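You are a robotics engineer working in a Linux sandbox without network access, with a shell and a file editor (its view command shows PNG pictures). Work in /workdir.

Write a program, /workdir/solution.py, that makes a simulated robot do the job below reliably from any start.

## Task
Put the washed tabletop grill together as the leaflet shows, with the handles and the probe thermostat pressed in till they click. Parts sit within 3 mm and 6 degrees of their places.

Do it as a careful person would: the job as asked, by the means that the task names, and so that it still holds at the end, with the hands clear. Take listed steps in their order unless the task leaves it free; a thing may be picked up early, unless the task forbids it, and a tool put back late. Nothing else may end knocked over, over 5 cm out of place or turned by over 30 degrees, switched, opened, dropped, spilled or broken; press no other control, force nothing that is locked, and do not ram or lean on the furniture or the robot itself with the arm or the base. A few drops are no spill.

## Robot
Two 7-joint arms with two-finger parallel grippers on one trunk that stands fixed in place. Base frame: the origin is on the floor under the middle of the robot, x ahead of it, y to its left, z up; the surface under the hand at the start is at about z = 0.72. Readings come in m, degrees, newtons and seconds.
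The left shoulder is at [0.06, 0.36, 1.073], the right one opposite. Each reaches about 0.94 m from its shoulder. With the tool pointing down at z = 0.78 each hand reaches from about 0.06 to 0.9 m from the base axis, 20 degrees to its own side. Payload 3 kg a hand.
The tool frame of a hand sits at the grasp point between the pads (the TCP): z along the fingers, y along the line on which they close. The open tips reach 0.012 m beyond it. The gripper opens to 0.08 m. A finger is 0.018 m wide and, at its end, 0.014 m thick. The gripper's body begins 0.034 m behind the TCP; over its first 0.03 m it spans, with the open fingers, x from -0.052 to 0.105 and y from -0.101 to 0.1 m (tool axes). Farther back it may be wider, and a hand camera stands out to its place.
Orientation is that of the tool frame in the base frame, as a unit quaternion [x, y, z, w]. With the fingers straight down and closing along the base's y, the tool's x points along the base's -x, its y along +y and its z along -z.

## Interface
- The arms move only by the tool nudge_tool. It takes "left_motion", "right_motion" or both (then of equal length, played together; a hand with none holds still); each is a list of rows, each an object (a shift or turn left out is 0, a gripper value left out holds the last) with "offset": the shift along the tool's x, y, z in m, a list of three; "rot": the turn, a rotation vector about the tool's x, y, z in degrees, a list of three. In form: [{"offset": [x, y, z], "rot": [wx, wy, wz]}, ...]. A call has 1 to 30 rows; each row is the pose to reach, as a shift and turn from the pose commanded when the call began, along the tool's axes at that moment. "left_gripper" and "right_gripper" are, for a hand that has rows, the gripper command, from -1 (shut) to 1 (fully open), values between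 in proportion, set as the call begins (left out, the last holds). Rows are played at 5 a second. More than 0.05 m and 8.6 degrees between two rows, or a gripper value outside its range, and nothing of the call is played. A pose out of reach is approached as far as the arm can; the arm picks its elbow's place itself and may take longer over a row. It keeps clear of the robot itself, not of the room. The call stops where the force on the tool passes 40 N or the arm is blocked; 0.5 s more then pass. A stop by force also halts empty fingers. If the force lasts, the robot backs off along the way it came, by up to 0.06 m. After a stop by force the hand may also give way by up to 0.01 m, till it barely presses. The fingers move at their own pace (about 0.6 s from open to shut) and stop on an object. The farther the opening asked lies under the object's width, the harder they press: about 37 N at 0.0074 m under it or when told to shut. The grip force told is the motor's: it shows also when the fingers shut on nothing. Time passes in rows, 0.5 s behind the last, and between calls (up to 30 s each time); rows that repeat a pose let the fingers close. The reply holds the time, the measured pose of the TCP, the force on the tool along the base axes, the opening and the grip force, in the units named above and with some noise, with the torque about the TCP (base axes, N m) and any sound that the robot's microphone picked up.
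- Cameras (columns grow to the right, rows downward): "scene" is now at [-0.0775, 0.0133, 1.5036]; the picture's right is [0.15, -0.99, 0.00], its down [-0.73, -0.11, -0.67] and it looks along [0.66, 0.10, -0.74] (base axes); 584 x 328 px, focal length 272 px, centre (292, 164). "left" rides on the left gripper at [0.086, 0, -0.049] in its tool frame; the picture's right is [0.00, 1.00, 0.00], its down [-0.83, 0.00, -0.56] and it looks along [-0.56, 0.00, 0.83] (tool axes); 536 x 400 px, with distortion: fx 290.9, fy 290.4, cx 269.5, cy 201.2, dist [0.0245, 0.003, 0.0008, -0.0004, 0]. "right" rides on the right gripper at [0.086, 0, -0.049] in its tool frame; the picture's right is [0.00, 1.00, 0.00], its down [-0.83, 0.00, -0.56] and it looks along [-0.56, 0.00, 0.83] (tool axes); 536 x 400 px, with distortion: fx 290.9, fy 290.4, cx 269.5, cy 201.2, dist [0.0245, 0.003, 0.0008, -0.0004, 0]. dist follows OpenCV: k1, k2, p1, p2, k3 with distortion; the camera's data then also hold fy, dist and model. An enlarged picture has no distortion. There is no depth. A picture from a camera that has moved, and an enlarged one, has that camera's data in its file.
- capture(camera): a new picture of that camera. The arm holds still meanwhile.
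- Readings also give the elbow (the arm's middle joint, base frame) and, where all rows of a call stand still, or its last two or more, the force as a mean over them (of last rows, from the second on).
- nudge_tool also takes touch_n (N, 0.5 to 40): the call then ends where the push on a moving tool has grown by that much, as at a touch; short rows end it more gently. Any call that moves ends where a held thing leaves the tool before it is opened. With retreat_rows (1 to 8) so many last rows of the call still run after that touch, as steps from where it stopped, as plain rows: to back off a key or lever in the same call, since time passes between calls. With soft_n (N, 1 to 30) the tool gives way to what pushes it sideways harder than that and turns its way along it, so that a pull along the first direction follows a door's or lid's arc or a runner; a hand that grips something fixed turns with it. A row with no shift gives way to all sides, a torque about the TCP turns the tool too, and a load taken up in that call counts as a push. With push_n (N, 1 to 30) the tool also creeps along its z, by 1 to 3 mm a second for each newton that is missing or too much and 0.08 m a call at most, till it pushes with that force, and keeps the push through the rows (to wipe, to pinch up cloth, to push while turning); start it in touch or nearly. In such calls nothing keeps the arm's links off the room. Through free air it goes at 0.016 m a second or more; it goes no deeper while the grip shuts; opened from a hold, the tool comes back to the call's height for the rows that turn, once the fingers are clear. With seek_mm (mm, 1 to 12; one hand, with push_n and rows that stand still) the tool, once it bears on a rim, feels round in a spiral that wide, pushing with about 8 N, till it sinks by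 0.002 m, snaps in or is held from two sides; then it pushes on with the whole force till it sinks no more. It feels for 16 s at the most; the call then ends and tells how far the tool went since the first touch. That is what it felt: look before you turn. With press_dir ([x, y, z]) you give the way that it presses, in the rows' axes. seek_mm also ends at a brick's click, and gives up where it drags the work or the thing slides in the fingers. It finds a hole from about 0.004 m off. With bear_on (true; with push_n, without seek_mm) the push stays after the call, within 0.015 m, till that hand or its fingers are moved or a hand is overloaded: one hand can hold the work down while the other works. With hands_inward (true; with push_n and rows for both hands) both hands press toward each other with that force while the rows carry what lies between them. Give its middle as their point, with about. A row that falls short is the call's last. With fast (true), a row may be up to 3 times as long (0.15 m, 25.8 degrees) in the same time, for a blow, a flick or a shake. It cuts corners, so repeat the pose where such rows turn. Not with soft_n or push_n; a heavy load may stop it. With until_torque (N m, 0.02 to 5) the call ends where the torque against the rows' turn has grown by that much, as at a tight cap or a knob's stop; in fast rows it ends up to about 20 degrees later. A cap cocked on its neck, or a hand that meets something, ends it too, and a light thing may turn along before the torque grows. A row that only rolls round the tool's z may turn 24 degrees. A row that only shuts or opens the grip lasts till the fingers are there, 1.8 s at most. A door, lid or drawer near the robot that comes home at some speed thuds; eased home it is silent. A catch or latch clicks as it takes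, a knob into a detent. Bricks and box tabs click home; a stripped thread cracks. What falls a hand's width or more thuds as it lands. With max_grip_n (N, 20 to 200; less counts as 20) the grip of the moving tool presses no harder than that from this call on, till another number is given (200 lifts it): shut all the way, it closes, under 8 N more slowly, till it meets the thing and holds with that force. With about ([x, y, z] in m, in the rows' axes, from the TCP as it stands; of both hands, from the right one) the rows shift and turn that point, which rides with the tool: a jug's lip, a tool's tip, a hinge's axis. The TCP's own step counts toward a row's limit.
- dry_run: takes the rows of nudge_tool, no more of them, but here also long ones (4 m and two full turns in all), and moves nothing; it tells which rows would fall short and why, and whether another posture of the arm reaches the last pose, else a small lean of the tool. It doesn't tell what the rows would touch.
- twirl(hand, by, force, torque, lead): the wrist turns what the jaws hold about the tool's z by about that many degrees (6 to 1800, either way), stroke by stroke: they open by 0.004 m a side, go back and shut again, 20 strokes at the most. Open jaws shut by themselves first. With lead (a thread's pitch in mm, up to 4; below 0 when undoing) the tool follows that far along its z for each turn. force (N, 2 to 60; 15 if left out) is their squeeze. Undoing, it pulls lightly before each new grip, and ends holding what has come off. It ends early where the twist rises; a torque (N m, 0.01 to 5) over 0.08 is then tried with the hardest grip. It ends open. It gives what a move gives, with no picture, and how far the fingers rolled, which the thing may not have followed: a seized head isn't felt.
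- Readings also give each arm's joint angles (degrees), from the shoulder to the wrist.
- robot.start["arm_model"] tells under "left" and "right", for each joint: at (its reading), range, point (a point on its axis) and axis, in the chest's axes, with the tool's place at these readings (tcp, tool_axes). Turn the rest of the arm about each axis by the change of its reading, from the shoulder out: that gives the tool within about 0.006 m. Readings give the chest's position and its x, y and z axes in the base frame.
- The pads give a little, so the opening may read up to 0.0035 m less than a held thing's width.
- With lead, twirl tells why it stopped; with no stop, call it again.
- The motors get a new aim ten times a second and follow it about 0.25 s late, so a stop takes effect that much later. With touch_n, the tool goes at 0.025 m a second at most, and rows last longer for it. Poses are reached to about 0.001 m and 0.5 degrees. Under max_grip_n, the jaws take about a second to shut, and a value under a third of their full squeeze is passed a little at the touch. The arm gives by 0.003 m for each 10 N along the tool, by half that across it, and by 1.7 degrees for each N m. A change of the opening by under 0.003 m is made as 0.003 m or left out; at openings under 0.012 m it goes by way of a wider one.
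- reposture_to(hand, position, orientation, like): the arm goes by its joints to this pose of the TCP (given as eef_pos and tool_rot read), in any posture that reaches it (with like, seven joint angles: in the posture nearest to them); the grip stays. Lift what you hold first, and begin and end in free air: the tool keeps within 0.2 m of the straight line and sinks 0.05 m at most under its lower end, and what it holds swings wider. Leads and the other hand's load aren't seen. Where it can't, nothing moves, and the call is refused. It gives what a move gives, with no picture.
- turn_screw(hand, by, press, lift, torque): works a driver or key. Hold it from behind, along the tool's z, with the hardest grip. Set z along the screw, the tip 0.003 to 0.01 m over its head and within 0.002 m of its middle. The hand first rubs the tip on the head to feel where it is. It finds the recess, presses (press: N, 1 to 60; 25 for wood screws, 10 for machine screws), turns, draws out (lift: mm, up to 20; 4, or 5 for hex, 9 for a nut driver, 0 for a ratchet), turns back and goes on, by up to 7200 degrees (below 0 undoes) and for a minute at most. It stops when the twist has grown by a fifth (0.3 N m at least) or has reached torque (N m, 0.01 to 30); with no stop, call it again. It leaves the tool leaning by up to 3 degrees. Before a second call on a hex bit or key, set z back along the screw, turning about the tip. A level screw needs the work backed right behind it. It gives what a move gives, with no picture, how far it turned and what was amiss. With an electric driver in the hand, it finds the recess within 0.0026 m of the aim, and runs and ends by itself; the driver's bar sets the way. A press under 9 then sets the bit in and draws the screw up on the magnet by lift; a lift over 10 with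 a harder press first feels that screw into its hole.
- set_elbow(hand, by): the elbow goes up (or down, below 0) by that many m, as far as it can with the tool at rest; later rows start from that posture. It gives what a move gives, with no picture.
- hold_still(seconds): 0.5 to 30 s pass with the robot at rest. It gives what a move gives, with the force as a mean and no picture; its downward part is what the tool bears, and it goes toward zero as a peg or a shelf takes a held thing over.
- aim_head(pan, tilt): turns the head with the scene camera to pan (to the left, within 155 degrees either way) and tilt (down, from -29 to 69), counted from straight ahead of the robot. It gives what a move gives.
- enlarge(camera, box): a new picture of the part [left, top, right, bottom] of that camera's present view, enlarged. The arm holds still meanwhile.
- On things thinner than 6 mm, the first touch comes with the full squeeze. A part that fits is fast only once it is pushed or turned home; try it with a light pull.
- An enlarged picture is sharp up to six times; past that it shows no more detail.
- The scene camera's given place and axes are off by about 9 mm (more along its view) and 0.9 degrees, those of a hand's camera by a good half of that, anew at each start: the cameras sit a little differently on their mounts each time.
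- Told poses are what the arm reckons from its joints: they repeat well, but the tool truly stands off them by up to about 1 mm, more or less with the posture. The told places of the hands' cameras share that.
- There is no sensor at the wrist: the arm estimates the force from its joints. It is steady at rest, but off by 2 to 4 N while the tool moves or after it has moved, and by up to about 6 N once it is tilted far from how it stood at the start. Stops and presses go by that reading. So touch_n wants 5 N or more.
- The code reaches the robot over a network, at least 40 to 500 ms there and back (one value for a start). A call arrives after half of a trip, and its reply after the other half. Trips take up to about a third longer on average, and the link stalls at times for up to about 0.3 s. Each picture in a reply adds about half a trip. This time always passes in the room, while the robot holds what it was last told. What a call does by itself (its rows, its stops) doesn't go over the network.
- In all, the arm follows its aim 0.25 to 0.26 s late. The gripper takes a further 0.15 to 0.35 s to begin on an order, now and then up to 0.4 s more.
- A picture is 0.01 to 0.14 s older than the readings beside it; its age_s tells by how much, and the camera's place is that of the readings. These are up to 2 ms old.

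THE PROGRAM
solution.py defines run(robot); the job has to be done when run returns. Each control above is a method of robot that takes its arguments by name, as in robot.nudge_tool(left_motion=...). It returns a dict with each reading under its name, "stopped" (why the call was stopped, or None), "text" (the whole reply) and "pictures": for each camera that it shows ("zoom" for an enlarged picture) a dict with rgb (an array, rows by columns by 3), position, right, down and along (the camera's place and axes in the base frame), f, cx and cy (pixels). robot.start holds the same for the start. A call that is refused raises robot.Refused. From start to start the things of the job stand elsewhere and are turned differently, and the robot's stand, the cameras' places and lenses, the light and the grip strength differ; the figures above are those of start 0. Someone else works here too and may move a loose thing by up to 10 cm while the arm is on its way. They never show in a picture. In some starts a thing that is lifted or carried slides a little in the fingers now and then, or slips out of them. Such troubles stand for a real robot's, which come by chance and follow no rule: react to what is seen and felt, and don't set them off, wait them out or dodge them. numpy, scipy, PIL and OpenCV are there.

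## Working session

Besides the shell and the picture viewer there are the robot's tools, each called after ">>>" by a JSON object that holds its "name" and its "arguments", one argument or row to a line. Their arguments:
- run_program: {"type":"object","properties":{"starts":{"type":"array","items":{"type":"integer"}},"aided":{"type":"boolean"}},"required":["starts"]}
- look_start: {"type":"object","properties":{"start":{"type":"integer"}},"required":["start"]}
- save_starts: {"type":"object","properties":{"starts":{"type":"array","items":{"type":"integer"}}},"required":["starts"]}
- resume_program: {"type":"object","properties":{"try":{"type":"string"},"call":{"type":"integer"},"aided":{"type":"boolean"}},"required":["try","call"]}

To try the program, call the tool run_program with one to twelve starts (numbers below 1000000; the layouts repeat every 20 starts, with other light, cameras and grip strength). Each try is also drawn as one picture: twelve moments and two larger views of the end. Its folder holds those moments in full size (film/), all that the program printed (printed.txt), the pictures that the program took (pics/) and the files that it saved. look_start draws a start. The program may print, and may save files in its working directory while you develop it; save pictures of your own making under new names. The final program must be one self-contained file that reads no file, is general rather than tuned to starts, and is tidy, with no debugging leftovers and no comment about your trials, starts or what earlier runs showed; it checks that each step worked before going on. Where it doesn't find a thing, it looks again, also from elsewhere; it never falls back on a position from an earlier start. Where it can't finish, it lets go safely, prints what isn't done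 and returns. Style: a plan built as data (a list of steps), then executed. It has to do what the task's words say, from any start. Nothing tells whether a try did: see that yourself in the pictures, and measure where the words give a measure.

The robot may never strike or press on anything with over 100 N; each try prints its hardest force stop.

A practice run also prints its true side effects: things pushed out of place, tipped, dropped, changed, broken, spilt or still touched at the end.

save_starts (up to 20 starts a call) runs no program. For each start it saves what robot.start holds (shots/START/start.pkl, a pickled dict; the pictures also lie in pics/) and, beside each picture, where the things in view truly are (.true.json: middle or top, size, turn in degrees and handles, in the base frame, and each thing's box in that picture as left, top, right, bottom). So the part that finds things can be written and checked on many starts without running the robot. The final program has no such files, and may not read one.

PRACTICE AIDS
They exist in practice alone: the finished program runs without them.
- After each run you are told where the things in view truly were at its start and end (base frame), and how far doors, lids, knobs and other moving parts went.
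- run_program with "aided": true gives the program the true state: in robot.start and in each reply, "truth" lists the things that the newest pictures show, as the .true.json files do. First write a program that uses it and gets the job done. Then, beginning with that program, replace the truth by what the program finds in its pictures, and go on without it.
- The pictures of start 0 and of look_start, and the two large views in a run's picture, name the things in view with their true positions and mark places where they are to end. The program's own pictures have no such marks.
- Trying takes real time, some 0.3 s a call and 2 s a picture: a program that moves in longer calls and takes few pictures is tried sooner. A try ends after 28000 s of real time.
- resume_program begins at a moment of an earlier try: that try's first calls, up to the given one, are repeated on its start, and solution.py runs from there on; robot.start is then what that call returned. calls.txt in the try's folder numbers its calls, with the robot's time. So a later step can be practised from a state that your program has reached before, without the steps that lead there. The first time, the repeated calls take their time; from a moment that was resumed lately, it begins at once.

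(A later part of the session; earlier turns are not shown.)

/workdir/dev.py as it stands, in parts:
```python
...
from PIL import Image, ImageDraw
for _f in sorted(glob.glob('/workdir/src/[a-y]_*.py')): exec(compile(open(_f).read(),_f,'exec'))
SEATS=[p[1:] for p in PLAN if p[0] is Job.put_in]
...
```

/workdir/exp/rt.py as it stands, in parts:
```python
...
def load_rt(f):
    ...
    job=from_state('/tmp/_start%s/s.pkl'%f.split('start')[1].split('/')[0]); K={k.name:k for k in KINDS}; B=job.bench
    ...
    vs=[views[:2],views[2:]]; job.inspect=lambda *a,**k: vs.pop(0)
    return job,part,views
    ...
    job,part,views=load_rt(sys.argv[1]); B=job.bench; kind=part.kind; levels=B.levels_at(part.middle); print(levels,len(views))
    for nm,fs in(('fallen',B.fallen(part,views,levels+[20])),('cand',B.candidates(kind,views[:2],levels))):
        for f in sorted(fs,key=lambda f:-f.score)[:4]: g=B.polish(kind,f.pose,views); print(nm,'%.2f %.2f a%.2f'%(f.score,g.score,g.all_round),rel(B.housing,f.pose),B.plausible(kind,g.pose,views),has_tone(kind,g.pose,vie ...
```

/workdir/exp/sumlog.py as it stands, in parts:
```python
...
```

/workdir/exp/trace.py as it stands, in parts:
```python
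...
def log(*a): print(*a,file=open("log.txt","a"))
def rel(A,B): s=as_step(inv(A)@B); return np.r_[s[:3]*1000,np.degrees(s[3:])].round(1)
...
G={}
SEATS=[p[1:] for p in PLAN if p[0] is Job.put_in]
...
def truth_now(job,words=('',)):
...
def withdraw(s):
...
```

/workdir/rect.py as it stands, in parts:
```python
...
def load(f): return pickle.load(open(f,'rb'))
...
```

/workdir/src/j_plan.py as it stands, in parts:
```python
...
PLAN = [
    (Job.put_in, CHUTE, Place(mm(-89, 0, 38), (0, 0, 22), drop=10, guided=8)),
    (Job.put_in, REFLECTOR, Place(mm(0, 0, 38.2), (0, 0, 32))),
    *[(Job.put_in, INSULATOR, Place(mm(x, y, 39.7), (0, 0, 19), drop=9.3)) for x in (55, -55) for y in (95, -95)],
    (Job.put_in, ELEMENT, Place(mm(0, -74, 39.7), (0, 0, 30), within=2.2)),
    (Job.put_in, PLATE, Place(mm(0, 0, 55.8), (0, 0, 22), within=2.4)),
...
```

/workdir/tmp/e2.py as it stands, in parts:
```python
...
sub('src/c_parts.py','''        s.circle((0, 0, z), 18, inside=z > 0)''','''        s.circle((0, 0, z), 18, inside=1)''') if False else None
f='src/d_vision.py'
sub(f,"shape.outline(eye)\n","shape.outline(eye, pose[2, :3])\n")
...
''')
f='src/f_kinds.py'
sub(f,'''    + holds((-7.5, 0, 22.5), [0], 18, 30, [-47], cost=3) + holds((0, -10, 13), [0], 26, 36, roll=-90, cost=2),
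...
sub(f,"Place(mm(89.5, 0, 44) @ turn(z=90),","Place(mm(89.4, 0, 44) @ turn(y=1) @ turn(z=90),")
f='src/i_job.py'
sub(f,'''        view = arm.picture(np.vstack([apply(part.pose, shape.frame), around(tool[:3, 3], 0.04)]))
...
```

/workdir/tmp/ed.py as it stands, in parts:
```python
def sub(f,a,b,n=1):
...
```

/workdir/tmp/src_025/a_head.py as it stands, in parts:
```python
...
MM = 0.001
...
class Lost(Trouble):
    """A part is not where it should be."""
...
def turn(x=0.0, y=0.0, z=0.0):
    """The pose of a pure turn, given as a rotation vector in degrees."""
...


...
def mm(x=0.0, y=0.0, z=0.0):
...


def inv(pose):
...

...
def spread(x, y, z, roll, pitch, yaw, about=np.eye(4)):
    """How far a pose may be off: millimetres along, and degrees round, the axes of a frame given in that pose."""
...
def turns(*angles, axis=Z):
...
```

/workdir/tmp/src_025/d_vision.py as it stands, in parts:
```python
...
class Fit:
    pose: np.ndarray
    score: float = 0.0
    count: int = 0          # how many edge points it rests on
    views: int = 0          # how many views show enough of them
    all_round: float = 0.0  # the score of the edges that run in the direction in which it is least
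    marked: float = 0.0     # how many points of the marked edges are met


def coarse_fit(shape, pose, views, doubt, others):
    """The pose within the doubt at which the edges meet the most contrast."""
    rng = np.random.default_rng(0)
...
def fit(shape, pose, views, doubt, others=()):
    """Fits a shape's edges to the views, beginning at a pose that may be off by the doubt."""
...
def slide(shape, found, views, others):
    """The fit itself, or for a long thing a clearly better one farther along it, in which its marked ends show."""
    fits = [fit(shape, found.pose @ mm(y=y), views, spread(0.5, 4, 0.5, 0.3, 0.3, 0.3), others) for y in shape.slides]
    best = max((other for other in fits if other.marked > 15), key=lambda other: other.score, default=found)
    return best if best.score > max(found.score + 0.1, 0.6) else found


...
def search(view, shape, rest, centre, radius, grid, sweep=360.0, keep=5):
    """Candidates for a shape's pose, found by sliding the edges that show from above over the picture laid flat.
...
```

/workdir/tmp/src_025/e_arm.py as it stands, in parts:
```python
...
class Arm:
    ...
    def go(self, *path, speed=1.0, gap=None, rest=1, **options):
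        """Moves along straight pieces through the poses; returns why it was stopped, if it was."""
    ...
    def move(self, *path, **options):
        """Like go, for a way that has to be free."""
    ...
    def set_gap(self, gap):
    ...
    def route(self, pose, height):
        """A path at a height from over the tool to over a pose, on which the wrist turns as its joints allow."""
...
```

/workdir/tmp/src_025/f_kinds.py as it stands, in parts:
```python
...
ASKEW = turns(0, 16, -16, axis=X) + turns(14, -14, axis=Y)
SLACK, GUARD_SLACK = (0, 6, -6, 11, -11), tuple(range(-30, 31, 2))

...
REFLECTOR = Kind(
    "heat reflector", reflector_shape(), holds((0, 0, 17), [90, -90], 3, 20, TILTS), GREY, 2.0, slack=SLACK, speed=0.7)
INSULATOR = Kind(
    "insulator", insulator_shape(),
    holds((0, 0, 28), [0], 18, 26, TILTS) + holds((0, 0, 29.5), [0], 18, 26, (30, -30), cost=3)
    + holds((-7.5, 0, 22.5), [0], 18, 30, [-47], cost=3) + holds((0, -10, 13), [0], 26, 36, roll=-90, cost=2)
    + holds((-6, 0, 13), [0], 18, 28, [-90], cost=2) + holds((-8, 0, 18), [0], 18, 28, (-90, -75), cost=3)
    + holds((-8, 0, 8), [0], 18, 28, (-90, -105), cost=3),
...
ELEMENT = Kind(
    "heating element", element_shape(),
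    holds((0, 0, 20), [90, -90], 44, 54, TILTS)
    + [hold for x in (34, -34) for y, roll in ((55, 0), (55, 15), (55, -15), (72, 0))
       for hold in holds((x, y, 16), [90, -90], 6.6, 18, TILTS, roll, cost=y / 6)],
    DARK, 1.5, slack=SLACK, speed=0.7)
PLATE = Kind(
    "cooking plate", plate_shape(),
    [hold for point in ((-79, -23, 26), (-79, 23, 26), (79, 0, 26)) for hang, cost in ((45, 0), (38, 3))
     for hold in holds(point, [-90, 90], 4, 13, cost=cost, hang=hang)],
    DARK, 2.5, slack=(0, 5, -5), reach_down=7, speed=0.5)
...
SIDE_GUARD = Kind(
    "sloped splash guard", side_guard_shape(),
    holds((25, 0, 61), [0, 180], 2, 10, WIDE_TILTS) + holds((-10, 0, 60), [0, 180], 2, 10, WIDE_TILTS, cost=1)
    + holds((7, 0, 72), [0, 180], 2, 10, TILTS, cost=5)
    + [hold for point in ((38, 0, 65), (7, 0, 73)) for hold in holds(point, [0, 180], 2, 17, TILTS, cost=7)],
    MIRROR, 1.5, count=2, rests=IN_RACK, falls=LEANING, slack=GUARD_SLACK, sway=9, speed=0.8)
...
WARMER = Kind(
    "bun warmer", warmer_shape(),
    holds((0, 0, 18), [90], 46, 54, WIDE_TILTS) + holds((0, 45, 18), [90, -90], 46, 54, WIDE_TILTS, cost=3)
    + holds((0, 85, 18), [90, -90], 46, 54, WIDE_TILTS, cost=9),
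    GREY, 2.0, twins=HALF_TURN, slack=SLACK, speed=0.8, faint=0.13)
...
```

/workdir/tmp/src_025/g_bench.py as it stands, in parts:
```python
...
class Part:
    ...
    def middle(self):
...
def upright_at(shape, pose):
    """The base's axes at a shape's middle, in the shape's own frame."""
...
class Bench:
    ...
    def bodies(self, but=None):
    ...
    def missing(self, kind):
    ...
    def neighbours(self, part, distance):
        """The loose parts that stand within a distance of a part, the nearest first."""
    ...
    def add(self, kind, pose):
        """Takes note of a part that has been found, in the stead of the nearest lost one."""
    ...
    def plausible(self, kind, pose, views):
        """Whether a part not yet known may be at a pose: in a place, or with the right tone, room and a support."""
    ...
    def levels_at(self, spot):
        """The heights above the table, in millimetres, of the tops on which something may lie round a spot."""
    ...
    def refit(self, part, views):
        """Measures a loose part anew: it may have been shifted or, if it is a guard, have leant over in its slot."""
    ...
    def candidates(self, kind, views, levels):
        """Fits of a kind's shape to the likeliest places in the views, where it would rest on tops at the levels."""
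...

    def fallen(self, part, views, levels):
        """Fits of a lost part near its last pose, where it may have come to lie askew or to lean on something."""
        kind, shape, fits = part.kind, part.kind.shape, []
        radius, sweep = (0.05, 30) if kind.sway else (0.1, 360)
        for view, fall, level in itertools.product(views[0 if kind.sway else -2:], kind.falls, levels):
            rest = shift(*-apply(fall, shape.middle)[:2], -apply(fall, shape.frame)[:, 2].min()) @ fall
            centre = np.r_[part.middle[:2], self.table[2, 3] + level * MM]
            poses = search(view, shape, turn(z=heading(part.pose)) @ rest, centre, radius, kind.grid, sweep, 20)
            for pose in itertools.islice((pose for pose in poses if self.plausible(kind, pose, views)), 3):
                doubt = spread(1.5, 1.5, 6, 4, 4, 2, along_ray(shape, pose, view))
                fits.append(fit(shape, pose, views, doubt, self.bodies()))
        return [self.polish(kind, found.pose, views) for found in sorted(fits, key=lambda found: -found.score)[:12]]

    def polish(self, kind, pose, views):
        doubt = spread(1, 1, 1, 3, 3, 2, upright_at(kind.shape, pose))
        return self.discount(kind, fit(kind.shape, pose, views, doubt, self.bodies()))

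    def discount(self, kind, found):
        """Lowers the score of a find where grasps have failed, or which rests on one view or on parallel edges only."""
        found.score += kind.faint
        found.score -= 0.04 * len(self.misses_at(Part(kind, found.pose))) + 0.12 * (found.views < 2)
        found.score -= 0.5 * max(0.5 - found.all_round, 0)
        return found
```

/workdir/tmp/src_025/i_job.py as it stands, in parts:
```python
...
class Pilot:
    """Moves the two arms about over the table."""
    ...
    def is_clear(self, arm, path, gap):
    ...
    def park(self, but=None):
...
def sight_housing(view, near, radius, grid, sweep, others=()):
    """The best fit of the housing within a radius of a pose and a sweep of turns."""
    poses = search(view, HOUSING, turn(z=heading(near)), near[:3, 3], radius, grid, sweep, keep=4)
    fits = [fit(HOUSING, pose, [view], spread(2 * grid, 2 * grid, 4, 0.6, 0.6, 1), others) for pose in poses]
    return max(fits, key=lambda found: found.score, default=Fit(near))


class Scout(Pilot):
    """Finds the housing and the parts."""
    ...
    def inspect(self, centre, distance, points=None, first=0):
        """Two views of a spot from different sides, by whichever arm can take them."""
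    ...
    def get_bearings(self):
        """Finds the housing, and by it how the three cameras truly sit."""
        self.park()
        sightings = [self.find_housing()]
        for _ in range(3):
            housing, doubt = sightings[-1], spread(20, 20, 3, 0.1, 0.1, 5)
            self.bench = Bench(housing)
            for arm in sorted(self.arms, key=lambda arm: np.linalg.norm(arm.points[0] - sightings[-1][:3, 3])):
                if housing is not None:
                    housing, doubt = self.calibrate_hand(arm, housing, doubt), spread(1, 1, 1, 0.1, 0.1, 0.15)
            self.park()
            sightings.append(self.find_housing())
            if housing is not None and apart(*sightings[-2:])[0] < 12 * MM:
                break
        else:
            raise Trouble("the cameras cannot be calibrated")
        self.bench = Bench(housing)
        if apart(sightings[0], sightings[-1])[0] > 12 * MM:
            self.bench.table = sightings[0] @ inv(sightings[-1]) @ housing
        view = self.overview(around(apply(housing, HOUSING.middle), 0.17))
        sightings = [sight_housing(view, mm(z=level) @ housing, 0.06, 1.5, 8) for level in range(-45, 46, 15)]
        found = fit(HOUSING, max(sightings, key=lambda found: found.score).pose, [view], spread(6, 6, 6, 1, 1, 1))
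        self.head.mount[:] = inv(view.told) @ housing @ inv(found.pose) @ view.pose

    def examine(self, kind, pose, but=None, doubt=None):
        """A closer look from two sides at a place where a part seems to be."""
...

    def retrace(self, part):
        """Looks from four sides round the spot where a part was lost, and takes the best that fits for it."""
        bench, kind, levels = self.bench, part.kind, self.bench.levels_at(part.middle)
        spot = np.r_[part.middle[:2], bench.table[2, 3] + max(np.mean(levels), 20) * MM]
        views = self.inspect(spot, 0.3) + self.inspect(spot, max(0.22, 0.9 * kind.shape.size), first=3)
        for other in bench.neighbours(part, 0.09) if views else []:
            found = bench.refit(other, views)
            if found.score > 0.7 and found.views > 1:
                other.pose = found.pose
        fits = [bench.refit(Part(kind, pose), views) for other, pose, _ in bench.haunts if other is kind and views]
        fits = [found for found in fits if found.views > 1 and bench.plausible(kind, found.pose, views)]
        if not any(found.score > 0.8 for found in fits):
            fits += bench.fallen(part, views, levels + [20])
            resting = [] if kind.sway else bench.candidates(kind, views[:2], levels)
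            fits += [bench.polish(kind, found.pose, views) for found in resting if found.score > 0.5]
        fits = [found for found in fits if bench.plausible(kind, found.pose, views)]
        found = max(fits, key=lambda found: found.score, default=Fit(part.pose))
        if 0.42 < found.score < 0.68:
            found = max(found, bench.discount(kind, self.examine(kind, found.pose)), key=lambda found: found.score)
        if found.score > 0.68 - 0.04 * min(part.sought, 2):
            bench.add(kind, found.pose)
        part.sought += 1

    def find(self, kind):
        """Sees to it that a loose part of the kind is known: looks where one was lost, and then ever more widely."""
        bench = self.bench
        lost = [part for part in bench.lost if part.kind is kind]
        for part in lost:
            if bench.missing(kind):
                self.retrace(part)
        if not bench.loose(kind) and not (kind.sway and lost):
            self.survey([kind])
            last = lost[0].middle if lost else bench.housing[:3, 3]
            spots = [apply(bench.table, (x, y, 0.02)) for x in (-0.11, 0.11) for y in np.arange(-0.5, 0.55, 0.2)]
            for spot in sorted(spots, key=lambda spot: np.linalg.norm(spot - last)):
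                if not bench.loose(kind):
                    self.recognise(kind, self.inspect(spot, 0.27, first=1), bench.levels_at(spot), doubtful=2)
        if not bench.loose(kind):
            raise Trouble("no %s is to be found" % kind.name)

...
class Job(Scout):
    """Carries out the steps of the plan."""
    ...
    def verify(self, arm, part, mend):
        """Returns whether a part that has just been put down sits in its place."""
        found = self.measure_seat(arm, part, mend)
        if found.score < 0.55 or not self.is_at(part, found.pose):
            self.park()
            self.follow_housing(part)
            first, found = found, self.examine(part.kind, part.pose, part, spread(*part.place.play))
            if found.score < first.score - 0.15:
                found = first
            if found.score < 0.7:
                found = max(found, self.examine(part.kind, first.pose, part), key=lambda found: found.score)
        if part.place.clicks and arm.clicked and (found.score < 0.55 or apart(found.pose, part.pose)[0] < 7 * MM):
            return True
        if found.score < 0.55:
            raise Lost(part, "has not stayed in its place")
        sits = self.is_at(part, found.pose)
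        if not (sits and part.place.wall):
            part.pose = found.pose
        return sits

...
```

```bash
cd /workdir && sed -i "s|glob.glob('/workdir/src/\[a-y\]_\*.py')|glob.glob(__import__('os').environ.get('SRC','/workdir/src')+'/[a-y]_*.py')|" dev.py && sed -n 4p dev.py
(for k in element thermostat cup; do echo == $k; SRC=/workdir/tmp/src_025 OMP_NUM_THREADS=1 ./py exp/fd3.py $k True; done) > tmp/fd3_old.txt 2>&1 &
python3 - <<'E'
exec(open('/workdir/tmp/ed.py').read())
sub('d_vision.py','''    marked: float = 0.0     # how many points of the marked edges are met
''','''    marked: float = 0.0     # how many points of the marked edges are met

    def __lt__(self, other):
        return self.score < other.score
''')
sub('d_vision.py','''max((other for other in fits if other.marked > 15), key=lambda other: other.score, default=found)''','''max((other for other in fits if other.marked > 15), default=found)''')
sub('i_job.py','max(fits, key=lambda found: found.score, default=Fit(near))','max(fits, default=Fit(near))')
sub('i_job.py','max(sightings, key=lambda found: found.score).pose','max(sightings).pose')
sub('i_job.py','sorted(fits, key=lambda found: -found.score)','sorted(fits, reverse=True)')
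sub('i_job.py','max(found, self.examine(part.kind, first.pose, part), key=lambda found: found.score)','max(found, self.examine(part.kind, first.pose, part))')
s=open('/workdir/src/i_job.py').read()
a=s.index('    def retrace(self, part):'); b=s.index('    def find(self, kind):')
new='''    def retrace(self, part):
        """Looks from four sides round the spot where a part was lost, and takes the best that fits for it."""
        def likeliest(fits):
            return max((each for each in fits if bench.plausible(kind, each.pose, views)), default=Fit(part.pose))

        bench, kind, levels = self.bench, part.kind, self.bench.levels_at(part.middle)
        spot = np.r_[part.middle[:2], bench.table[2, 3] + max(np.mean(levels), 20) * MM]
        views = self.inspect(spot, 0.3, first=part.sought)
        views += self.inspect(spot, max(0.22, 0.9 * kind.shape.size), first=3 + part.sought)
        for other in bench.neighbours(part, 0.09) if views else []:
            found = bench.refit(other, views)
            if found.score > 0.7 and found.views > 1:
                other.pose = found.pose
        fits = [bench.refit(Part(kind, pose), views) for other, pose, _ in bench.haunts if other is kind and views]
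        found = likeliest(each for each in fits if each.views > 1)
        if found.score <= 0.8:
            resting = [] if kind.sway else bench.candidates(kind, views[:2], levels)
            fits = [bench.polish(kind, each.pose, views) for each in resting if each.score > 0.5]
            found = max(found, likeliest(bench.fallen(part, views, levels, kind.falls) + fits))
        if 0.42 < found.score < 0.68:
            found = max(found, bench.discount(kind, self.examine(kind, found.pose)))
        if found.score < 0.68 and not kind.sway:
            propped = [tilt @ rest for tilt in PROPPED for rest in kind.rests]
            found = max(found, likeliest(bench.fallen(part, views, levels, propped)))
        if found.score > 0.68 - 0.04 * min(part.sought, 2):
            bench.add(kind, found.pose)
        part.sought += 1

'''
open('/workdir/src/i_job.py','w').write(s[:a]+new+s[b:])
sub('g_bench.py','''    def fallen(self, part, views, levels):
        """Fits of a lost part near its last pose, where it may have come to lie askew or to lean on something."""''','''    def fallen(self, part, views, levels, falls):
        """Fits of a lost part near its last pose, where it may have come to lie tipped by one of the falls."""''')
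sub('g_bench.py','views[0 if kind.sway else -2:], kind.falls, levels)','views[0 if kind.sway else -2:], falls, levels + [20])')
sub('g_bench.py','sorted(fits, key=lambda found: -found.score)[:12]','sorted(fits, reverse=True)[:12]')
sub('g_bench.py','''    def polish(self, kind, pose, views):
        doubt = spread(1, 1, 1, 3, 3, 2, upright_at(kind.shape, pose))
        return self.discount(kind, fit(kind.shape, pose, views, doubt, self.bodies()))
''','''    def polish(self, kind, pose, views):
        """Fits a kind's shape again and again, for as long as that does good."""
        fits = [Fit(pose, -1.0)]
        while len(fits) < 2 or fits[-1].score > fits[-2].score + 0.02:
            pose, free = fits[-1].pose, 1 if len(fits) < 2 or kind.sway else 2.5
            doubt = spread(free, free, free, 3, 3, 2, upright_at(kind.shape, pose))
            fits.append(self.discount(kind, fit(kind.shape, pose, views, doubt, self.bodies())))
        return max(fits)
''')
sub('f_kinds.py','''SLACK, GUARD_SLACK''','''PROPPED = [yaw @ turn(x=32) @ inv(yaw) for yaw in turns(*range(0, 360, 45))]
SLACK, GUARD_SLACK''')
E
sed -i "s/B.fallen(part,views,levels+\[20\])/B.fallen(part,views,levels,kind.falls)/" exp/rt.py
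cat > tmp/t1.py <<'E'
from exp.rt import *
for rt in (1,2):
  job,part,views=load_rt('runs/026_start135/rt0%d.pkl'%rt); B=job.bench; n=len(B.parts); t=time.time()
  job.retrace(part); print([rel(B.housing,p.pose) for p in B.parts[n:]],time.time()-t)
E
OMP_NUM_THREADS=1 ./py tmp/t1.py
```

```text
for _f in sorted(glob.glob(__import__('os').environ.get('SRC','/workdir/src')+'/[a-y]_*.py')): exec(compile(open(_f).read(),_f,'exec'))
[array([-114.9, -174.9,   17.3,   14.6,  -41.6,  -21.7])] 90.20271635055542
[array([-115. , -175. ,   17.6,   14.4,  -42. ,  -21.8])] 88.54438948631287
```

```bash
cd /workdir && (for k in element thermostat cup; do echo == $k; OMP_NUM_THREADS=1 ./py exp/fd3.py $k True; done) > tmp/fd3_new.txt 2>&1 &
sleep 570; cat /workdir/tmp/fd3_old.txt | wc -l
```

```text
28
```

```bash
cd /workdir && python3 - <<'E'
import glob,re
n=0
for f in sorted(glob.glob('runs/0*/log.txt')):
    r=int(f[5:8])
    if r<17 or r==20: continue
    n+=1
    L=open(f).read().split('\n')
    for i,l in enumerate(L):
        if 'slipped out' in l and 'TROUBLE' in l:
            take=next((x for x in L[i::-1] if x.strip().startswith('TAKE')),'')
            j=max(k for k in range(i) if L[k].strip().startswith('TAKE'))
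            nf=sum('grip_' in x for x in L[j:i])
            rt=next((x for x in L[i:i+12] if 'RETRACE' in x),'')
            g=lambda s:[round(float(x)) for x in s.split()]
            at=re.search(r'at \[([^\]]*)\]',take); last=re.search(r'last \[([^\]]*)\]',rt)
            print(f[5:-8],l.split("the ")[1].split(' slipped')[0],'at',g(at[1])[:3] if at else '','last',g(last[1])[:3] if last else '','gripfits',nf,'NONE' if '-> []' in rt else '')
print(n)
E
cat tmp/fd3_old.txt | wc -l; cat tmp/fd3_new.txt | wc -l
```

```text
017_start46 carrying handle at [40, -357, 7] last  gripfits 0 
018_start63 sloped splash guard at [146, -31, 4] last  gripfits 0 
018_start67 probe thermostat at [-96, -234, 5] last  gripfits 0 
018_start70 cooking plate at [-72, 374, 6] last  gripfits 0 
018_start70 sloped splash guard at [147, -45, 5] last  gripfits 0 
018_start79 carrying handle at [54, -243, 8] last  gripfits 0 
018_start79 carrying handle at [63, -353, 8] last  gripfits 0 
019_start70 sloped splash guard at [5, 129, 44] last  gripfits 0 
019_start71 sloped splash guard at [173, -51, 6] last  gripfits 0 
021_start82 heating element at [164, -247, 6] last [110, -254, 53] gripfits 0 
021_start82 carrying handle at [39, -358, 8] last [38, -357, 37] gripfits 0 
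021_start91 long splash guard at [200, -54, 6] last [208, -54, 30] gripfits 0 
022_start83 bun warmer at [-28, -516, 3] last [-28, -516, 32] gripfits 0 
022_start95 heating element at [-153, -183, 0] last [-25, -90, 90] gripfits 0 
022_start96 heating element at [117, -382, 6] last [116, -381, 81] gripfits 0 
022_start96 bun warmer at [-71, -482, 4] last [-72, -481, 124] gripfits 0 
022_start97 sloped splash guard at [178, -48, 6] last [148, -18, 96] gripfits 0 
023_start81 bun warmer at [43, -3, 85] last [45, -11, 106] gripfits 0 
023_start97 grease chute at [-10, -405, 8] last [-9, -404, 32] gripfits 0 
023_start97 heating element at [156, -432, 6] last [104, -312, 75] gripfits 0 
023_start97 heating element at [123, -358, 7] last [123, -357, 36] gripfits 0 
023_start97 sloped splash guard at [179, -48, 6] last [179, -48, 26] gripfits 0 
023_start98 cooking plate at [-54, 357, 7] last [-52, 357, 28] gripfits 0 
025_start113 grease cup at [-80, -346, 7] last [-82, -346, 81] gripfits 0 
025_start113 grease cup at [-80, -345, 8] last [-81, -346, 36] gripfits 0 
025_start128 carrying handle at [40, -357, 7] last [0, -153, 60] gripfits 6 
026_start131 carrying handle at [69, -255, 9] last [69, -253, 32] gripfits 0 
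026_start134 heat reflector at [132, 378, 6] last [132, 377, 81] gripfits 0 
026_start135 heating element at [169, -328, 6] last [-153, -182, 81] gripfits 0 NONE
026_start136 heat reflector at [94, 385, 5] last [95, 385, 28] gripfits 0 
104
28
28
```

```bash
cd /workdir && paste tmp/fd3_old.txt tmp/fd3_new.txt | cut -c1-130; pgrep -f fd3.py; python3 exp/sumlog.py 'runs/022_start97' 'runs/019_start7[01]' 'runs/018_start63' | cut -c1-400
```

```text
== element	== element
  0:07 t2   e0 t2 plan 4 r0  19s	  0:07 t2   e1 t2 plan 4 r0  19s
  1:07 t0   e2 t0 plan 4 r0  1s	  1:07 t0   e2 t0 plan 4 r0  1s
  3:07 t2   e2 t3 plan 4 r0  0s	  3:07 t2   e2 t3 plan 4 r0  0s
  5:07 t2   e1 t2 plan 4 r0  0s	  5:07 t2   e1 t2 plan 4 r0  0s
  7:07 t0   e2 t0 plan 4 r0  2s	  7:07 t0   e2 t0 plan 4 r0  2s
 10:07 t2   e2 t3 plan 4 r0  2s	 10:07 t2   e2 t3 plan 4 r0  2s
 11:07 t0   e2 t0 plan 4 r0  2s	 11:07 t0   e2 t0 plan 4 r0  2s
 15:07 t2   e2 t3 plan 19 r1s-11+l3  2s	 15:07 t2   e2 t3 plan 19 r1s-11+l3  2s
 16:07 t3   e1 t3 plan 4 r0  21s	 16:07 t3   e1 t3 plan 4 r0  22s
 17:07 t0   e1 t0 plan 4 r0  0s	 17:07 t0   e1 t0 plan 4 r0  0s
== thermostat	== thermostat
 15:05 t90  e2 t16 plan 7 r1s6  23s	 15:05 t90  e2 t16 plan 7 r1s6  23s
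 17:05 t115 e1 t24 plan 6 r2  21s	 17:05 t115 e1 t24 plan 6 r2  27s
== cup	== cup
Traceback (most recent call last):	Traceback (most recent call last):
  File "/workdir/exp/fd3.py", line 12, in <module>	  File "/workdir/exp/fd3.py", line 12, in <module>
    job,part=job_for(d); B=job.bench; t=time.time(); n=len(B.parts); job.retrace(part); t=time.time()-t; s='none'	    job,part=job
                                                                     ~~~~~~~~~~~^^^^^^	                                           
  File "/workdir/tmp/src_025/i_job.py", line 219, in retrace	  File "/workdir/src/i_job.py", line 221, in retrace
    found = max(found, bench.discount(kind, self.examine(kind, found.pose)), key=lambda found: found.score)	    found = max(found,
  File "/workdir/tmp/src_025/i_job.py", line 162, in examine	  File "/workdir/src/i_job.py", line 162, in examine
    views = self.inspect(middle, max(0.19, shape.size), np.vstack([apply(pose, shape.frame), around(middle, 0.05)]))	    views = s
  File "/workdir/exp/fd3.py", line 6, in <lambda>	  File "/workdir/exp/fd3.py", line 6, in <lambda>
    vs=[d['views'][:2],d['views'][2:]]; job.inspect=lambda *a,**k: vs.pop(0)	    vs=[d['views'][:2],d['views'][2:]]; job.inspect=l
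                                                                   ~~~~~~^^^	                                                     
IndexError: pop from empty list	IndexError: pop from empty list
022_start97: 0r 1l 2l 3r 4l 5r 6r 7l 8l 9r 10l [sloped splash guard slipped out of fingers call 313]lxxx 11l 12l 13l [bun warmer is not where it was call 474]r [bun warmer is not where it was call 513] [(choose no bun warmer is to be found call 592] [(choose no bun warmer is to be found call 675]l 14r 15r END t 1750 real 2890 calls 777
```

```bash
cd /workdir && sed -i "s/job.inspect=lambda \*a,\*\*k: vs.pop(0)/job.inspect=lambda *a,**k: vs.pop(0) if vs else d['views'][2:]/" exp/fd3.py
(for k in cup chute insulator handle guard; do echo == $k; SRC=/workdir/tmp/src_025 OMP_NUM_THREADS=1 ./py exp/fd3.py $k True; done) > tmp/fd3_old.txt 2>&1 &
(for k in cup chute insulator handle guard; do echo == $k; OMP_NUM_THREADS=1 ./py exp/fd3.py $k True; done) > tmp/fd3_new.txt 2>&1 &
cat /workdir/src/e_arm.py; cat /workdir/exp/e12.py
```

```text
# ----------------------------------------------------------------------------------------------------------- arms

class Camera:
    """A camera on a carrier: a hand, or for the head camera the robot's base."""

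    def __init__(self, robot, name, carrier):
        self.robot, self.name = robot, name
        self.first = View(robot.start["pictures"][name])
        self.place = inv(carrier) @ self.first.told
        self.mount = np.eye(4)
        self.focal_scale = 1.0

    def picture(self, carrier, points=None, most=5.0):
        frame = self.first.size
        low, high = np.zeros(2), frame.astype(float)
        if points is not None:
            local = apply(inv(carrier @ self.place @ self.mount), points)
            pixels = self.first.focal * local[:, :2] / np.maximum(local[:, 2:], 0.02) + self.first.centre
            pixels = np.clip(pixels, low, high)
            size = frame * np.clip(np.max((np.ptp(pixels, axis=0) + 10) / frame), 1 / most, 1)
            low = np.clip((pixels.min(0) + pixels.max(0) - size) / 2, 0, frame - size)
            high = low + size
        box = [int(round(v)) for v in (*low, *high)]
        view = View(self.robot.enlarge(camera=self.name, box=box)["pictures"]["zoom"], self.mount)
        view.focal *= self.focal_scale
        return view


class Arm:
    """One arm with its hand and camera. Moves are given as poses of the tool in the base frame."""
    ROW_SHIFT, ROW_TURN = 0.044, 7.8

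    def __init__(self, robot, name):
        self.robot, self.name = robot, name
        self.side = 1 if name == "left" else -1
        self.reply = robot.start
        model = robot.start["arm_model"][name]
        chest = shift(*robot.start["chest position"])
        chest[:3, :3] = np.array(robot.start["chest axes"]).T
        tool = shift(*model["tcp"])
        tool[:3, :3] = Rotation.from_matrix(np.array(model["tool_axes"]).T).as_matrix()
        self.rest_tool = chest @ tool
        self.rest_angles = np.array(model["at"])
        self.points = apply(chest, model["point"])
        self.axes = unit(np.array(model["axis"])) @ chest[:3, :3].T
        self.limits = np.array(model["range"])
        self.camera = Camera(robot, name, self.pose)
        self.aim = None                 # the commanded pose, while the tool is pressed away from it
        self.load = None                # the part in the fingers
        self.hold = None                # how it was grasped
        self.grip = None                # its pose in the tool's frame
        self.clicked = False
        self.mends = []                 # tool poses, how far the tool truly stood off them, and how sure that is
        self.home = shift(0.42, 0.46 * self.side, 1.02) @ DOWN

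    # kinematics

    def forward(self, angles):
        """The tool's pose, and the points and axes of the joints."""
        moved, points, axes = np.eye(4), np.zeros((7, 3)), np.zeros((7, 3))
        for i, change in enumerate(np.radians(angles - self.rest_angles)):
            points[i], axes[i] = moved[:3, :3] @ self.points[i] + moved[:3, 3], moved[:3, :3] @ self.axes[i]
            joint = np.eye(4)
            joint[:3, :3] = cv2.Rodrigues(self.axes[i] * change)[0]
            joint[:3, 3] = self.points[i] - joint[:3, :3] @ self.points[i]
            moved = moved @ joint
        return moved @ self.rest_tool, points, axes

    def solve(self, pose):
        """The joint angles that reach a pose with the elbow up, or None."""
        towards = pose[:3, 3] - 0.2 * pose[:3, 2] - self.points[0]
        if np.linalg.norm(towards) > 0.83:
            return None
        swing = np.degrees(np.arctan2(towards[1], towards[0])) * self.axes[0, 2]
        angles = np.array([swing, 20.0, 0.0, 110.0, 0.0, 50.0, 0.0])
        reached, _, axes = self.forward(angles)
        rest = Rotation.from_matrix(pose[:3, :3] @ reached[:3, :3].T).as_quat()
        angles[6] = np.degrees(2 * np.arctan2(rest[:3] @ axes[6], rest[3]))
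        pull = np.array([0, 0, 1, 0, 0.08, 0, 0]) * 3e-5
        for _ in range(30):
            reached, points, axes = self.forward(angles)
            error = np.r_[pose[:3, 3] - reached[:3, 3], cv2.Rodrigues(pose[:3, :3] @ reached[:3, :3].T)[0].ravel()]
            if np.linalg.norm(error) < 2e-4:
                middle = self.limits[6].mean()
                angles[6] = (angles[6] - middle + 180) % 360 - 180 + middle
                return angles
            slopes = np.c_[np.cross(axes, reached[:3, 3] - points), axes]
            step = np.linalg.solve(slopes @ slopes.T + np.diag(pull + 5e-6), slopes @ error - pull * np.radians(angles))
            angles += np.degrees(step) * min(1, 0.5 / np.abs(step).max())
            angles[3] = max(angles[3], 29.0)
        return None

    def strain(self, pose):
        """How awkward a pose is: near zero where it is easy, infinite where it is not to be used."""
        angles = self.solve(pose)
        if angles is None:
            return np.inf
        room = np.minimum(angles - self.limits[:, 0], self.limits[:, 1] - angles)
        margins = np.array([room.min() - 3, (angles[3] - 38) * 0.8, angles[5] + 10, (115 - abs(angles[4])) * 0.6])
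        return np.inf if margins.min() < 0 else float(np.sum((np.maximum(25 - margins, 0) / 12) ** 2))

    def usual_mend(self, pose):
        """The shift from a told pose to the true one, as it has been seen to be in postures like that one."""
        weights = [sure * np.exp(-(apart(pose, other)[1] / 60) ** 2) for other, _, sure in self.mends]
        total = sum((weight * off for weight, (_, off, _) in zip(weights, self.mends)), np.zeros(3))
        return shift(*total / (sum(weights) + 1))

    # readings

    @property
    def pose(self):
        pose = shift(*self.reply[self.name + "_eef_pos"])
        pose[:3, :3] = Rotation.from_quat(self.reply[self.name + "_tool_rot"]).as_matrix()
        return pose

    @property
    def angles(self):
        return np.array(self.reply[self.name + "_joint angles"])

    @property
    def force(self):
        return np.array(self.reply[self.name + "_wrist_force"])

    @property
    def opening(self):
        return self.reply[self.name + "_finger_gap"] / MM

    @property
    def squeezes(self):
        return self.reply[self.name + "_gripper_force"] > 5

    def bodies(self, tool, gap=None):
        """The hand at a pose, with what it holds."""
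        hand = [(finger_shape(round(self.opening if gap is None else gap)), tool), (PALM, tool)]
        return hand + ([(self.load.kind.shape, tool @ self.grip)] if self.load else [])

    def limbs(self):
        """The upper arm and the forearm where they are now."""
        shape, points = Shape(1000), self.forward(self.angles)[1] / MM
        shape.rod(points[1], points[3], 150)
        shape.rod(points[3], points[5], 130)
        return shape, np.eye(4)

    # moves

    def note(self, reply):
        """Takes in the reply to a move; returns why the move was stopped, if it was."""
        self.reply, self.aim = reply, None
        self.clicked |= bool(re.search(r"heard:.*(snap|click)", reply["text"]))
        if self.load:
            self.load.pose = self.pose @ self.grip
            if "left the tool" in (reply["stopped"] or ""):
                part, self.load = self.load, None
                raise Lost(part, "slipped out of the fingers")
        return reply["stopped"]

    def play(self, poses, gap=None, **options):
        """Plays one call of rows; returns why it was stopped, if it was."""
        back = inv(self.pose if self.aim is None else self.aim)
        steps = [as_step(back @ pose) for pose in poses]
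        options[self.name + "_motion"] = [{"offset": s[:3].tolist(), "rot": np.degrees(s[3:]).tolist()} for s in steps]
        if gap is not None:
            options[self.name + "_gripper"] = float(np.clip(2 * gap / OPEN - 1, -1, 1))
        try:
            stopped = self.note(self.robot.nudge_tool(**options))
        except self.robot.Refused as refusal:
            raise Trouble("a move of the %s hand was refused (%s)" % (self.name, refusal))
        pressed = np.linalg.norm(self.force) > 9 and apart(self.pose, poses[-1])[0] < 0.015
        if pressed and not stopped and "push_n" not in options:
            self.aim = poses[-1]
        return stopped

    def pace(self, path, speed=1.0):
        """Rows along a list of poses, which begin and end gently."""
        path = [self.pose] + list(path)
        steps = [as_step(inv(a) @ b) for a, b in zip(path, path[1:])]
        sizes = [max(np.linalg.norm(s[:3]) / self.ROW_SHIFT, np.degrees(np.linalg.norm(s[3:])) / self.ROW_TURN, 1e-6)
                 for s in steps]
        marks = np.r_[0, np.cumsum(sizes)] / speed
        count = int(np.ceil(marks[-1] + 1))
        strides = np.ones(count)
        strides[[0, -1]] = 0.5
        poses = []
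        for at in np.cumsum(strides) / strides.sum() * marks[-1]:
            i = min(np.searchsorted(marks, at, "right") - 1, len(steps) - 1)
            poses.append(path[i] @ as_pose(steps[i] * (at - marks[i]) / (marks[i + 1] - marks[i])))
        return poses

    def go(self, *path, speed=1.0, gap=None, rest=1, **options):
        """Moves along straight pieces through the poses; returns why it was stopped, if it was."""
        poses = self.pace(path, speed) + [path[-1]] * rest
        while poses:
            count = len(poses) if len(poses) <= 30 and self.short_turn(poses) else 20
            part, poses = poses[:count], poses[count:]
            stopped = self.play(part, gap, **options)
            if stopped:
                return stopped
            distance, angle = apart(self.pose, part[-1])
            if poses and (distance > 0.004 or angle > 0.5):
                if distance > 0.02 or angle > 5:
                    return "fell short"
                poses.insert(0, part[-1])
        return None

    def short_turn(self, poses):
        return max(apart(self.pose, pose)[1] for pose in poses) < 170

    def move(self, *path, **options):
        """Like go, for a way that has to be free."""
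        stopped = self.go(*path, **options)
        if stopped:
            raise Trouble("the %s hand could not go on (%s)" % (self.name, stopped))

    def settle(self, pose):
        """Goes gently to a pose, and once more if the joints have stuck short of it."""
        for _ in range(2):
            self.move(pose, speed=0.3)
            distance, angle = apart(self.pose, pose)
            if distance < 1 * MM and angle < 0.6:
                break

    def feel(self, pose, force, stride=1.2, expected=np.inf):
        """Creeps to a pose, by so many millimetres a row, till it is there or the push has grown by the force.

        The felt force is noisy, so a touch that comes more than the expected millimetres early is tried again.
        """
        stopped = self.go(pose, speed=stride * MM / self.ROW_SHIFT, touch_n=force)
        if stopped and apart(self.pose, pose)[0] > expected * MM:
            return self.feel(pose, force + 1, stride)
        return stopped

    def seek(self, direction, force):
        """Feels round for the opening that the held part has missed, and pushes it in."""
        self.play([self.pose] * 3, push_n=force, seek_mm=4, press_dir=(direction @ self.pose[:3, :3]).tolist())

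    def swing(self, tool, start, end):
        """Tips a hanging part up or down, from one share of its angle to another; tool is the pose at the first."""
        if not self.hold.hang:
            return tool
        level = tool @ self.grip @ inv(self.hold.tip(start))
        path = [level @ self.hold.tip(share) @ inv(self.grip) for share in np.linspace(start, end, 8)]
        self.go(*path[1:], speed=0.25, touch_n=20)
        return path[-1]

    def set_gap(self, gap):
        self.play([self.pose] * 4, gap)

    def route(self, pose, height):
        """A path at a height from over the tool to over a pose, on which the wrist turns as its joints allow."""
        start, goal = self.solve(self.pose), self.solve(pose)
        if goal is None:
            raise Trouble("a pose is out of the %s arm's reach" % self.name)
        start = self.angles if start is None else start
        a, b = self.pose[:3, 3], pose[:3, 3]
        a, b = np.r_[a[:2], max(a[2], height)], np.r_[b[:2], max(b[2], height)]
        first, last = (inv(self.forward(angles)[0]) @ end for angles, end in ((start, self.pose), (goal, pose)))
        path = []
        for share in np.linspace(0, 1, 9):
            between = self.forward(start + (goal - start) * share)[0]
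            between = between @ as_pose(as_step(first) * (1 - share) + as_step(last) * share)
            if self.load and self.hold.hang:
                between = turn(z=heading(between) - heading(self.pose)) @ self.pose
            between[:3, 3] = a + (b - a) * share
            path.append(between)
        return path

    def raise_elbow(self):
        """Brings the elbow back up if it has swung to a side."""
        angles = self.solve(self.pose)
        if angles is None:
            return
        if np.linalg.norm(self.forward(angles)[1][3] - self.forward(self.angles)[1][3]) > 0.06:
            self.note(self.robot.set_elbow(hand=self.name, by=0.2))

    # pictures

    def viewpoint(self, target, bearing, slant, distance, roll=0.0):
        """The tool pose from which the camera looks at a target, along a bearing and a slant from straight down."""
        eye = shift(*target) @ turn(z=bearing) @ turn(y=-slant) @ turn(z=90) @ turn(x=180) @ turn(z=roll)
        return eye @ shift(z=-distance) @ inv(self.camera.place @ self.camera.mount)

    def picture(self, points=None):
        """An enlarged picture that takes in the points, or the camera's whole view."""
        view = self.camera.picture(self.pose, points)
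        view.tool = view.told @ inv(self.camera.place)
        view.blockers = [(finger_shape(round(self.opening)), view.tool)]
        return view


# stress: after the job, tip guards over and look after them again
def tip_over(job,seat):
    b=job.bench; part=next(p for p in b.parts if p.place is seat); mend=np.eye(4)
    ways=ways_to_hold(b,job.arms,part,part.pose,seat.clear,[0]); arm,hold=min(ways,key=lambda w:w[1].cost+ways[w][0]); grasp=ways[arm,hold][1]@hold.pose
    job.travel(arm,part.pose@grasp@BACK_OFF,hold.opening); f=job.measure_seat(arm,part,mend); tool=inv(mend)@f.pose@grasp
    arm.settle(tool@mm(z=-32)); arm.feel(tool,6,stride=2,expected=2); arm.set_gap(0); w=seat.wall
    M=seat.pose@mm(0,1.0*w,14)@turn(x=-7*w)@mm(z=-14)@inv(seat.pose)
    arm.go(inv(mend)@b.housing@M@inv(b.housing)@part.pose@grasp,speed=0.04); job.let_go(arm)
def stress(job,kind,seat):
    W=('guard','warm'); job.park(); log('TRUTH0',truth_now(job))
    side=SIDE_SLOTS[int(job.bench.table[0,3]*1e4)%2]
    tip_over(job,side); tip_over(job,BACK_SLOT); job.park(); log('TIPPED',truth_now(job,W))
    a,*r=PLAN[-2]; a(job,*r)
PLAN.append((stress,WARMER,None))
```

```bash
cd /workdir && sed -n 86,180p exp/trace.py
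```

```text
        if all(np.linalg.norm(apply(f.pose,a[0].shape.middle)-apply(g.pose,a[0].shape.middle))>.008 for g in best): best.append(f)
    G['cand']=[round(float(f.score),2) for f in best[:a[0].count+2]]; return out
Bench.candidates=candidates
def state(job):
    b=job.bench; seats=[p[1] for p in SEATS]
    return dict(housing=b.housing,table=b.table,parts=[(p.kind.name,p.pose,p.seated,seats.index(p.place) if p.place in seats else None) for p in b.parts],holders=[(sname(s),p) for s,p in b.holders],
        cams=[(c.place,c.mount,c.focal_scale) for c in(job.arms[1].camera,job.arms[0].camera,job.head)],start=G['start'],k=G.get('k',0))
def kind_of(n): return next(k for k in KINDS if k.name==n)
def restore(robot,st):
    robot.start=st['start']; G['start']=st['start']; G['k']=st['k']
    for c in st['start']['pictures'].values(): c['rgb']=np.zeros(c['shape'],'u1')
    job=Job(robot); job.bench=Bench(st['table']); job.bench.housing=st['housing']
    job.bench.parts=[Part(kind_of(n),p,None if i is None else SEATS[i][1],s) for n,p,s,i in st['parts']]; job.bench.holders=[(kind_of(n).shape,p) for n,p in st['holders']]
    for c,(pl,m,f) in zip((job.arms[1].camera,job.arms[0].camera,job.head),st['cams']): c.place,c.mount[:],c.focal_scale=pl,m,f
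    r=robot.hold_still(seconds=.5)
    for a in job.arms: a.reply=r
    for c in st['start']['pictures'].values(): del c['rgb']
    return job
_take=Job.take
def take(s,part,move):
    log(' TAKE',part.kind.name,move.arm.name,'hold',part.kind.holds.index(move.hold),'slack',move.slack,'at',rel(s.bench.housing,part.pose),'to',rel(np.eye(4),move.place.pose))
    return _take(s,part,move)
Job.take=take
_recover=Job.recover
def recover(s,arm):
    log(' TROUBLE',repr(sys.exc_info()[1]),'call',G['r'].n); Image.fromarray(s.overview().rgb).save('trouble%04d.jpg'%G['r'].n); return _recover(s,arm)
Job.recover=recover
_choose=Job.choose
def choose(s,kind,seat):
    try: return _choose(s,kind,seat)
    except Trouble as e: log(' TROUBLE(choose)',repr(e),'call',G['r'].n); G['c']=G.get('c',0)+1; pickle.dump(state(s),open('stateC%d.pkl'%G['c'],'wb')); raise
Job.choose=choose
_is_at=Job.is_at
def is_at(s,part,pose):
    ok=_is_at(s,part,pose); log('  ISAT',ok,rel(part.pose,pose)); return ok
Job.is_at=is_at
_insert=Job.insert
def insert(s,arm,place,goal,seek):
    ok=_insert(s,arm,place,goal,seek); log('  INSERT',ok,'off',((arm.pose[:3,3]-goal[:3,3])/MM).round(1),'clicked',arm.clicked); return ok
Job.insert=insert
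_do=Job.put_in
def do(s,kind,seat):
    i=next(i for i,p in enumerate(SEATS) if p[1] is seat)
    log('STEP',i,kind.name,'call',G['r'].n,'t %.0f'%G['r'].t,'real %.0f'%(time.time()-G['t0'])); pickle.dump(state(s),open('state%02d.pkl'%i,'wb'))
    return _do(s,kind,seat)
Job.put_in=do
_kin=kinds_in
def kinds_in(steps):
    if sys.exc_info()[0]: log('STOPPED',traceback.format_exc())
    return _kin(steps)
_init=Job.__init__
def init(s,robot): _init(s,robot); G['job']=s
Job.__init__=init
_run=run
def run(robot):
    G['t0']=time.time(); robot=G['r']=Proxy(robot)
    try:
        if RESUME:
            st=pickle.loads(base64.b64decode(RESUME)); job=restore(robot,st); robot.n=st['call']+1; main(job,st['step'])
        else:
            G['start']={k:v for k,v in robot.start.items() if k not in('truth','pictures')}
            G['start']['pictures']={c:{**{k:v for k,v in p.items() if k!='rgb'},'shape':p['rgb'].shape} for c,p in robot.start['pictures'].items()}
            _run(robot)
    except Exception as e:
        log(traceback.format_exc()); print('EXC',repr(e)[:150])
    log('END t %.0f real %.0f calls %d'%(robot.t,time.time()-G['t0'],robot.n))
def main(job,step):
    first=next(i for i,p in enumerate(PLAN) if p[1:]==SEATS[step])
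    for action,*things in PLAN[first:STOP]: action(job,*things)
    job.withdraw()
RESUME=None; STOP=None
LIMIT=4200
_att=Job.attempt
def attempt(s,kind,seat):
    if time.time()-G['t0']>LIMIT: raise G['r'].Refused('DEV time limit')
    return _att(s,kind,seat)
Job.attempt=attempt
def truth_now(job,words=('',)):
    ts=job.robot.capture(camera='scene').get('truth',[]); H=[t for t in ts if 'housing' in t['name']]
    if not H: return ''
    H=H[0]; a=np.radians(H['yaw']+90); c,s_=np.cos(a),np.sin(a); out=[]
    for t in ts:
        if any(w in t['name'] for w in words):
            d=(np.array(t['centre'])-H['centre'])*1000; out.append('%s(%.0f,%.0f,%.0f|%.0f,%s)'%(t['name'].replace(' ','_'),c*d[0]+s_*d[1],-s_*d[0]+c*d[1],d[2]+31,t['yaw']-H['yaw']-90,t['tilt']))
    return ' '.join(out)
_wd=Job.withdraw
def withdraw(s):
    _wd(s); log('TRUTH',truth_now(s))
Job.withdraw=withdraw
_sr=Job.set_right
def set_right(s,arm,part,grasp,opening):
    log(' LOOK',part.kind.name,arm.name,'seat',[p[1] for p in SEATS].index(part.place),'call',G['r'].n); ok=_sr(s,arm,part,grasp,opening); log('  SITS',ok); return ok
Job.set_right=set_right
PLAN[:]=[(getattr(Job,a.__name__),*r) for a,*r in PLAN]
```

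```bash
cd /workdir && cat > exp/e13.py <<'E'
# stress: drop each kind once, at the top of the rise or on the way
LIMIT=5200
def rng_for(job):
    if 'rng' not in G: G['rng']=np.random.default_rng(int(job.bench.table[0,3]*1e7)%100000)
    return G['rng']
_travel=Pilot.travel
def travel(s,arm,pose,gap=None):
    if not (arm.load and G.get('drop') is arm.load.kind): return _travel(s,arm,pose,gap)
    G['drop']=None; rng=rng_for(s); part=arm.load; speed=part.kind.speed; s.park(but=arm)
    for height in min(arm.pose[2,3],pose[2,3])+np.arange(0,0.3,0.015):
        path=arm.route(pose,height)
        if s.is_clear(arm,path,gap): break
    arm.move(path[0],speed=speed); k=0 if rng.random()<.3 else int(rng.integers(1,9))
    if k: arm.move(*path[1:k+1],speed=speed)
    part.pose=arm.pose@arm.grip; arm.load=None; nxt=path[k+1] if 0<k<8 else arm.pose@mm(z=-4)
    arm.go(nxt,gap=arm.opening+5,speed=.2 if 0<k<8 else .03); arm.set_gap(arm.opening+3)
    log(' DROP',part.kind.name,'k',k,rel(s.bench.housing,part.pose),'call',G['r'].n); G['dropped']=part.kind
    raise Lost(part,'was dropped')
Pilot.travel=travel
_find=Scout.find
def find(s,kind):
    b=s.bench; lost=[p for p in b.lost if p.kind is kind]
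    if G.get('dropped') is not kind or not lost: return _find(s,kind)
    if not lost[0].sought: log('  LIES',truth_now(s,(kind.name.split()[-1],)))
    for part in lost:
        if b.missing(kind): s.retrace(part)
    if b.missing(kind) and lost[0].sought<2: s.retrace(lost[0])
    if b.missing(kind): raise GiveUp()
Scout.find=find
class GiveUp(Exception): pass
_put_in=Job.put_in
def put_in(s,kind,seat):
    rng=rng_for(s); i=next(i for i,p in enumerate(SEATS) if p[1] is seat)
    if 'plan' not in G: G['plan']={0,1,int(rng.integers(2,6)),6,7,int(rng.integers(8,10)),int(rng.choice([10,11,12,12])),13,14,15}
    G['drop']=kind if i in G['plan'] else None; G['plan'].discard(i); G['dropped']=None
    if any(k in G.get('failed',[]) for k in {WARMER:[SIDE_GUARD],PLATE:[REFLECTOR,ELEMENT,INSULATOR],ELEMENT:[REFLECTOR]}.get(kind,[])): return
    try: _put_in(s,kind,seat); log(' DONE',i)
    except (GiveUp,Trouble) as e:
        log(' FAILED',i,kind.name,repr(e),truth_now(s,(kind.name.split()[-1],))); G.setdefault('failed',[]).append(kind); s.withdraw()
        s.bench.lost=[p for p in s.bench.lost if p.kind is not kind]
Job.put_in=put_in
PLAN[:]=[(Job.put_in,*r) for a,*r in PLAN if a.__name__=='do']
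E
sleep 500; paste tmp/fd3_old.txt tmp/fd3_new.txt | wc -l
```

```text
47
```

```bash
cd /workdir && sleep 560; wc -l tmp/fd3_old.txt tmp/fd3_new.txt
```

```text
  95 tmp/fd3_old.txt
  72 tmp/fd3_new.txt
 167 total
```

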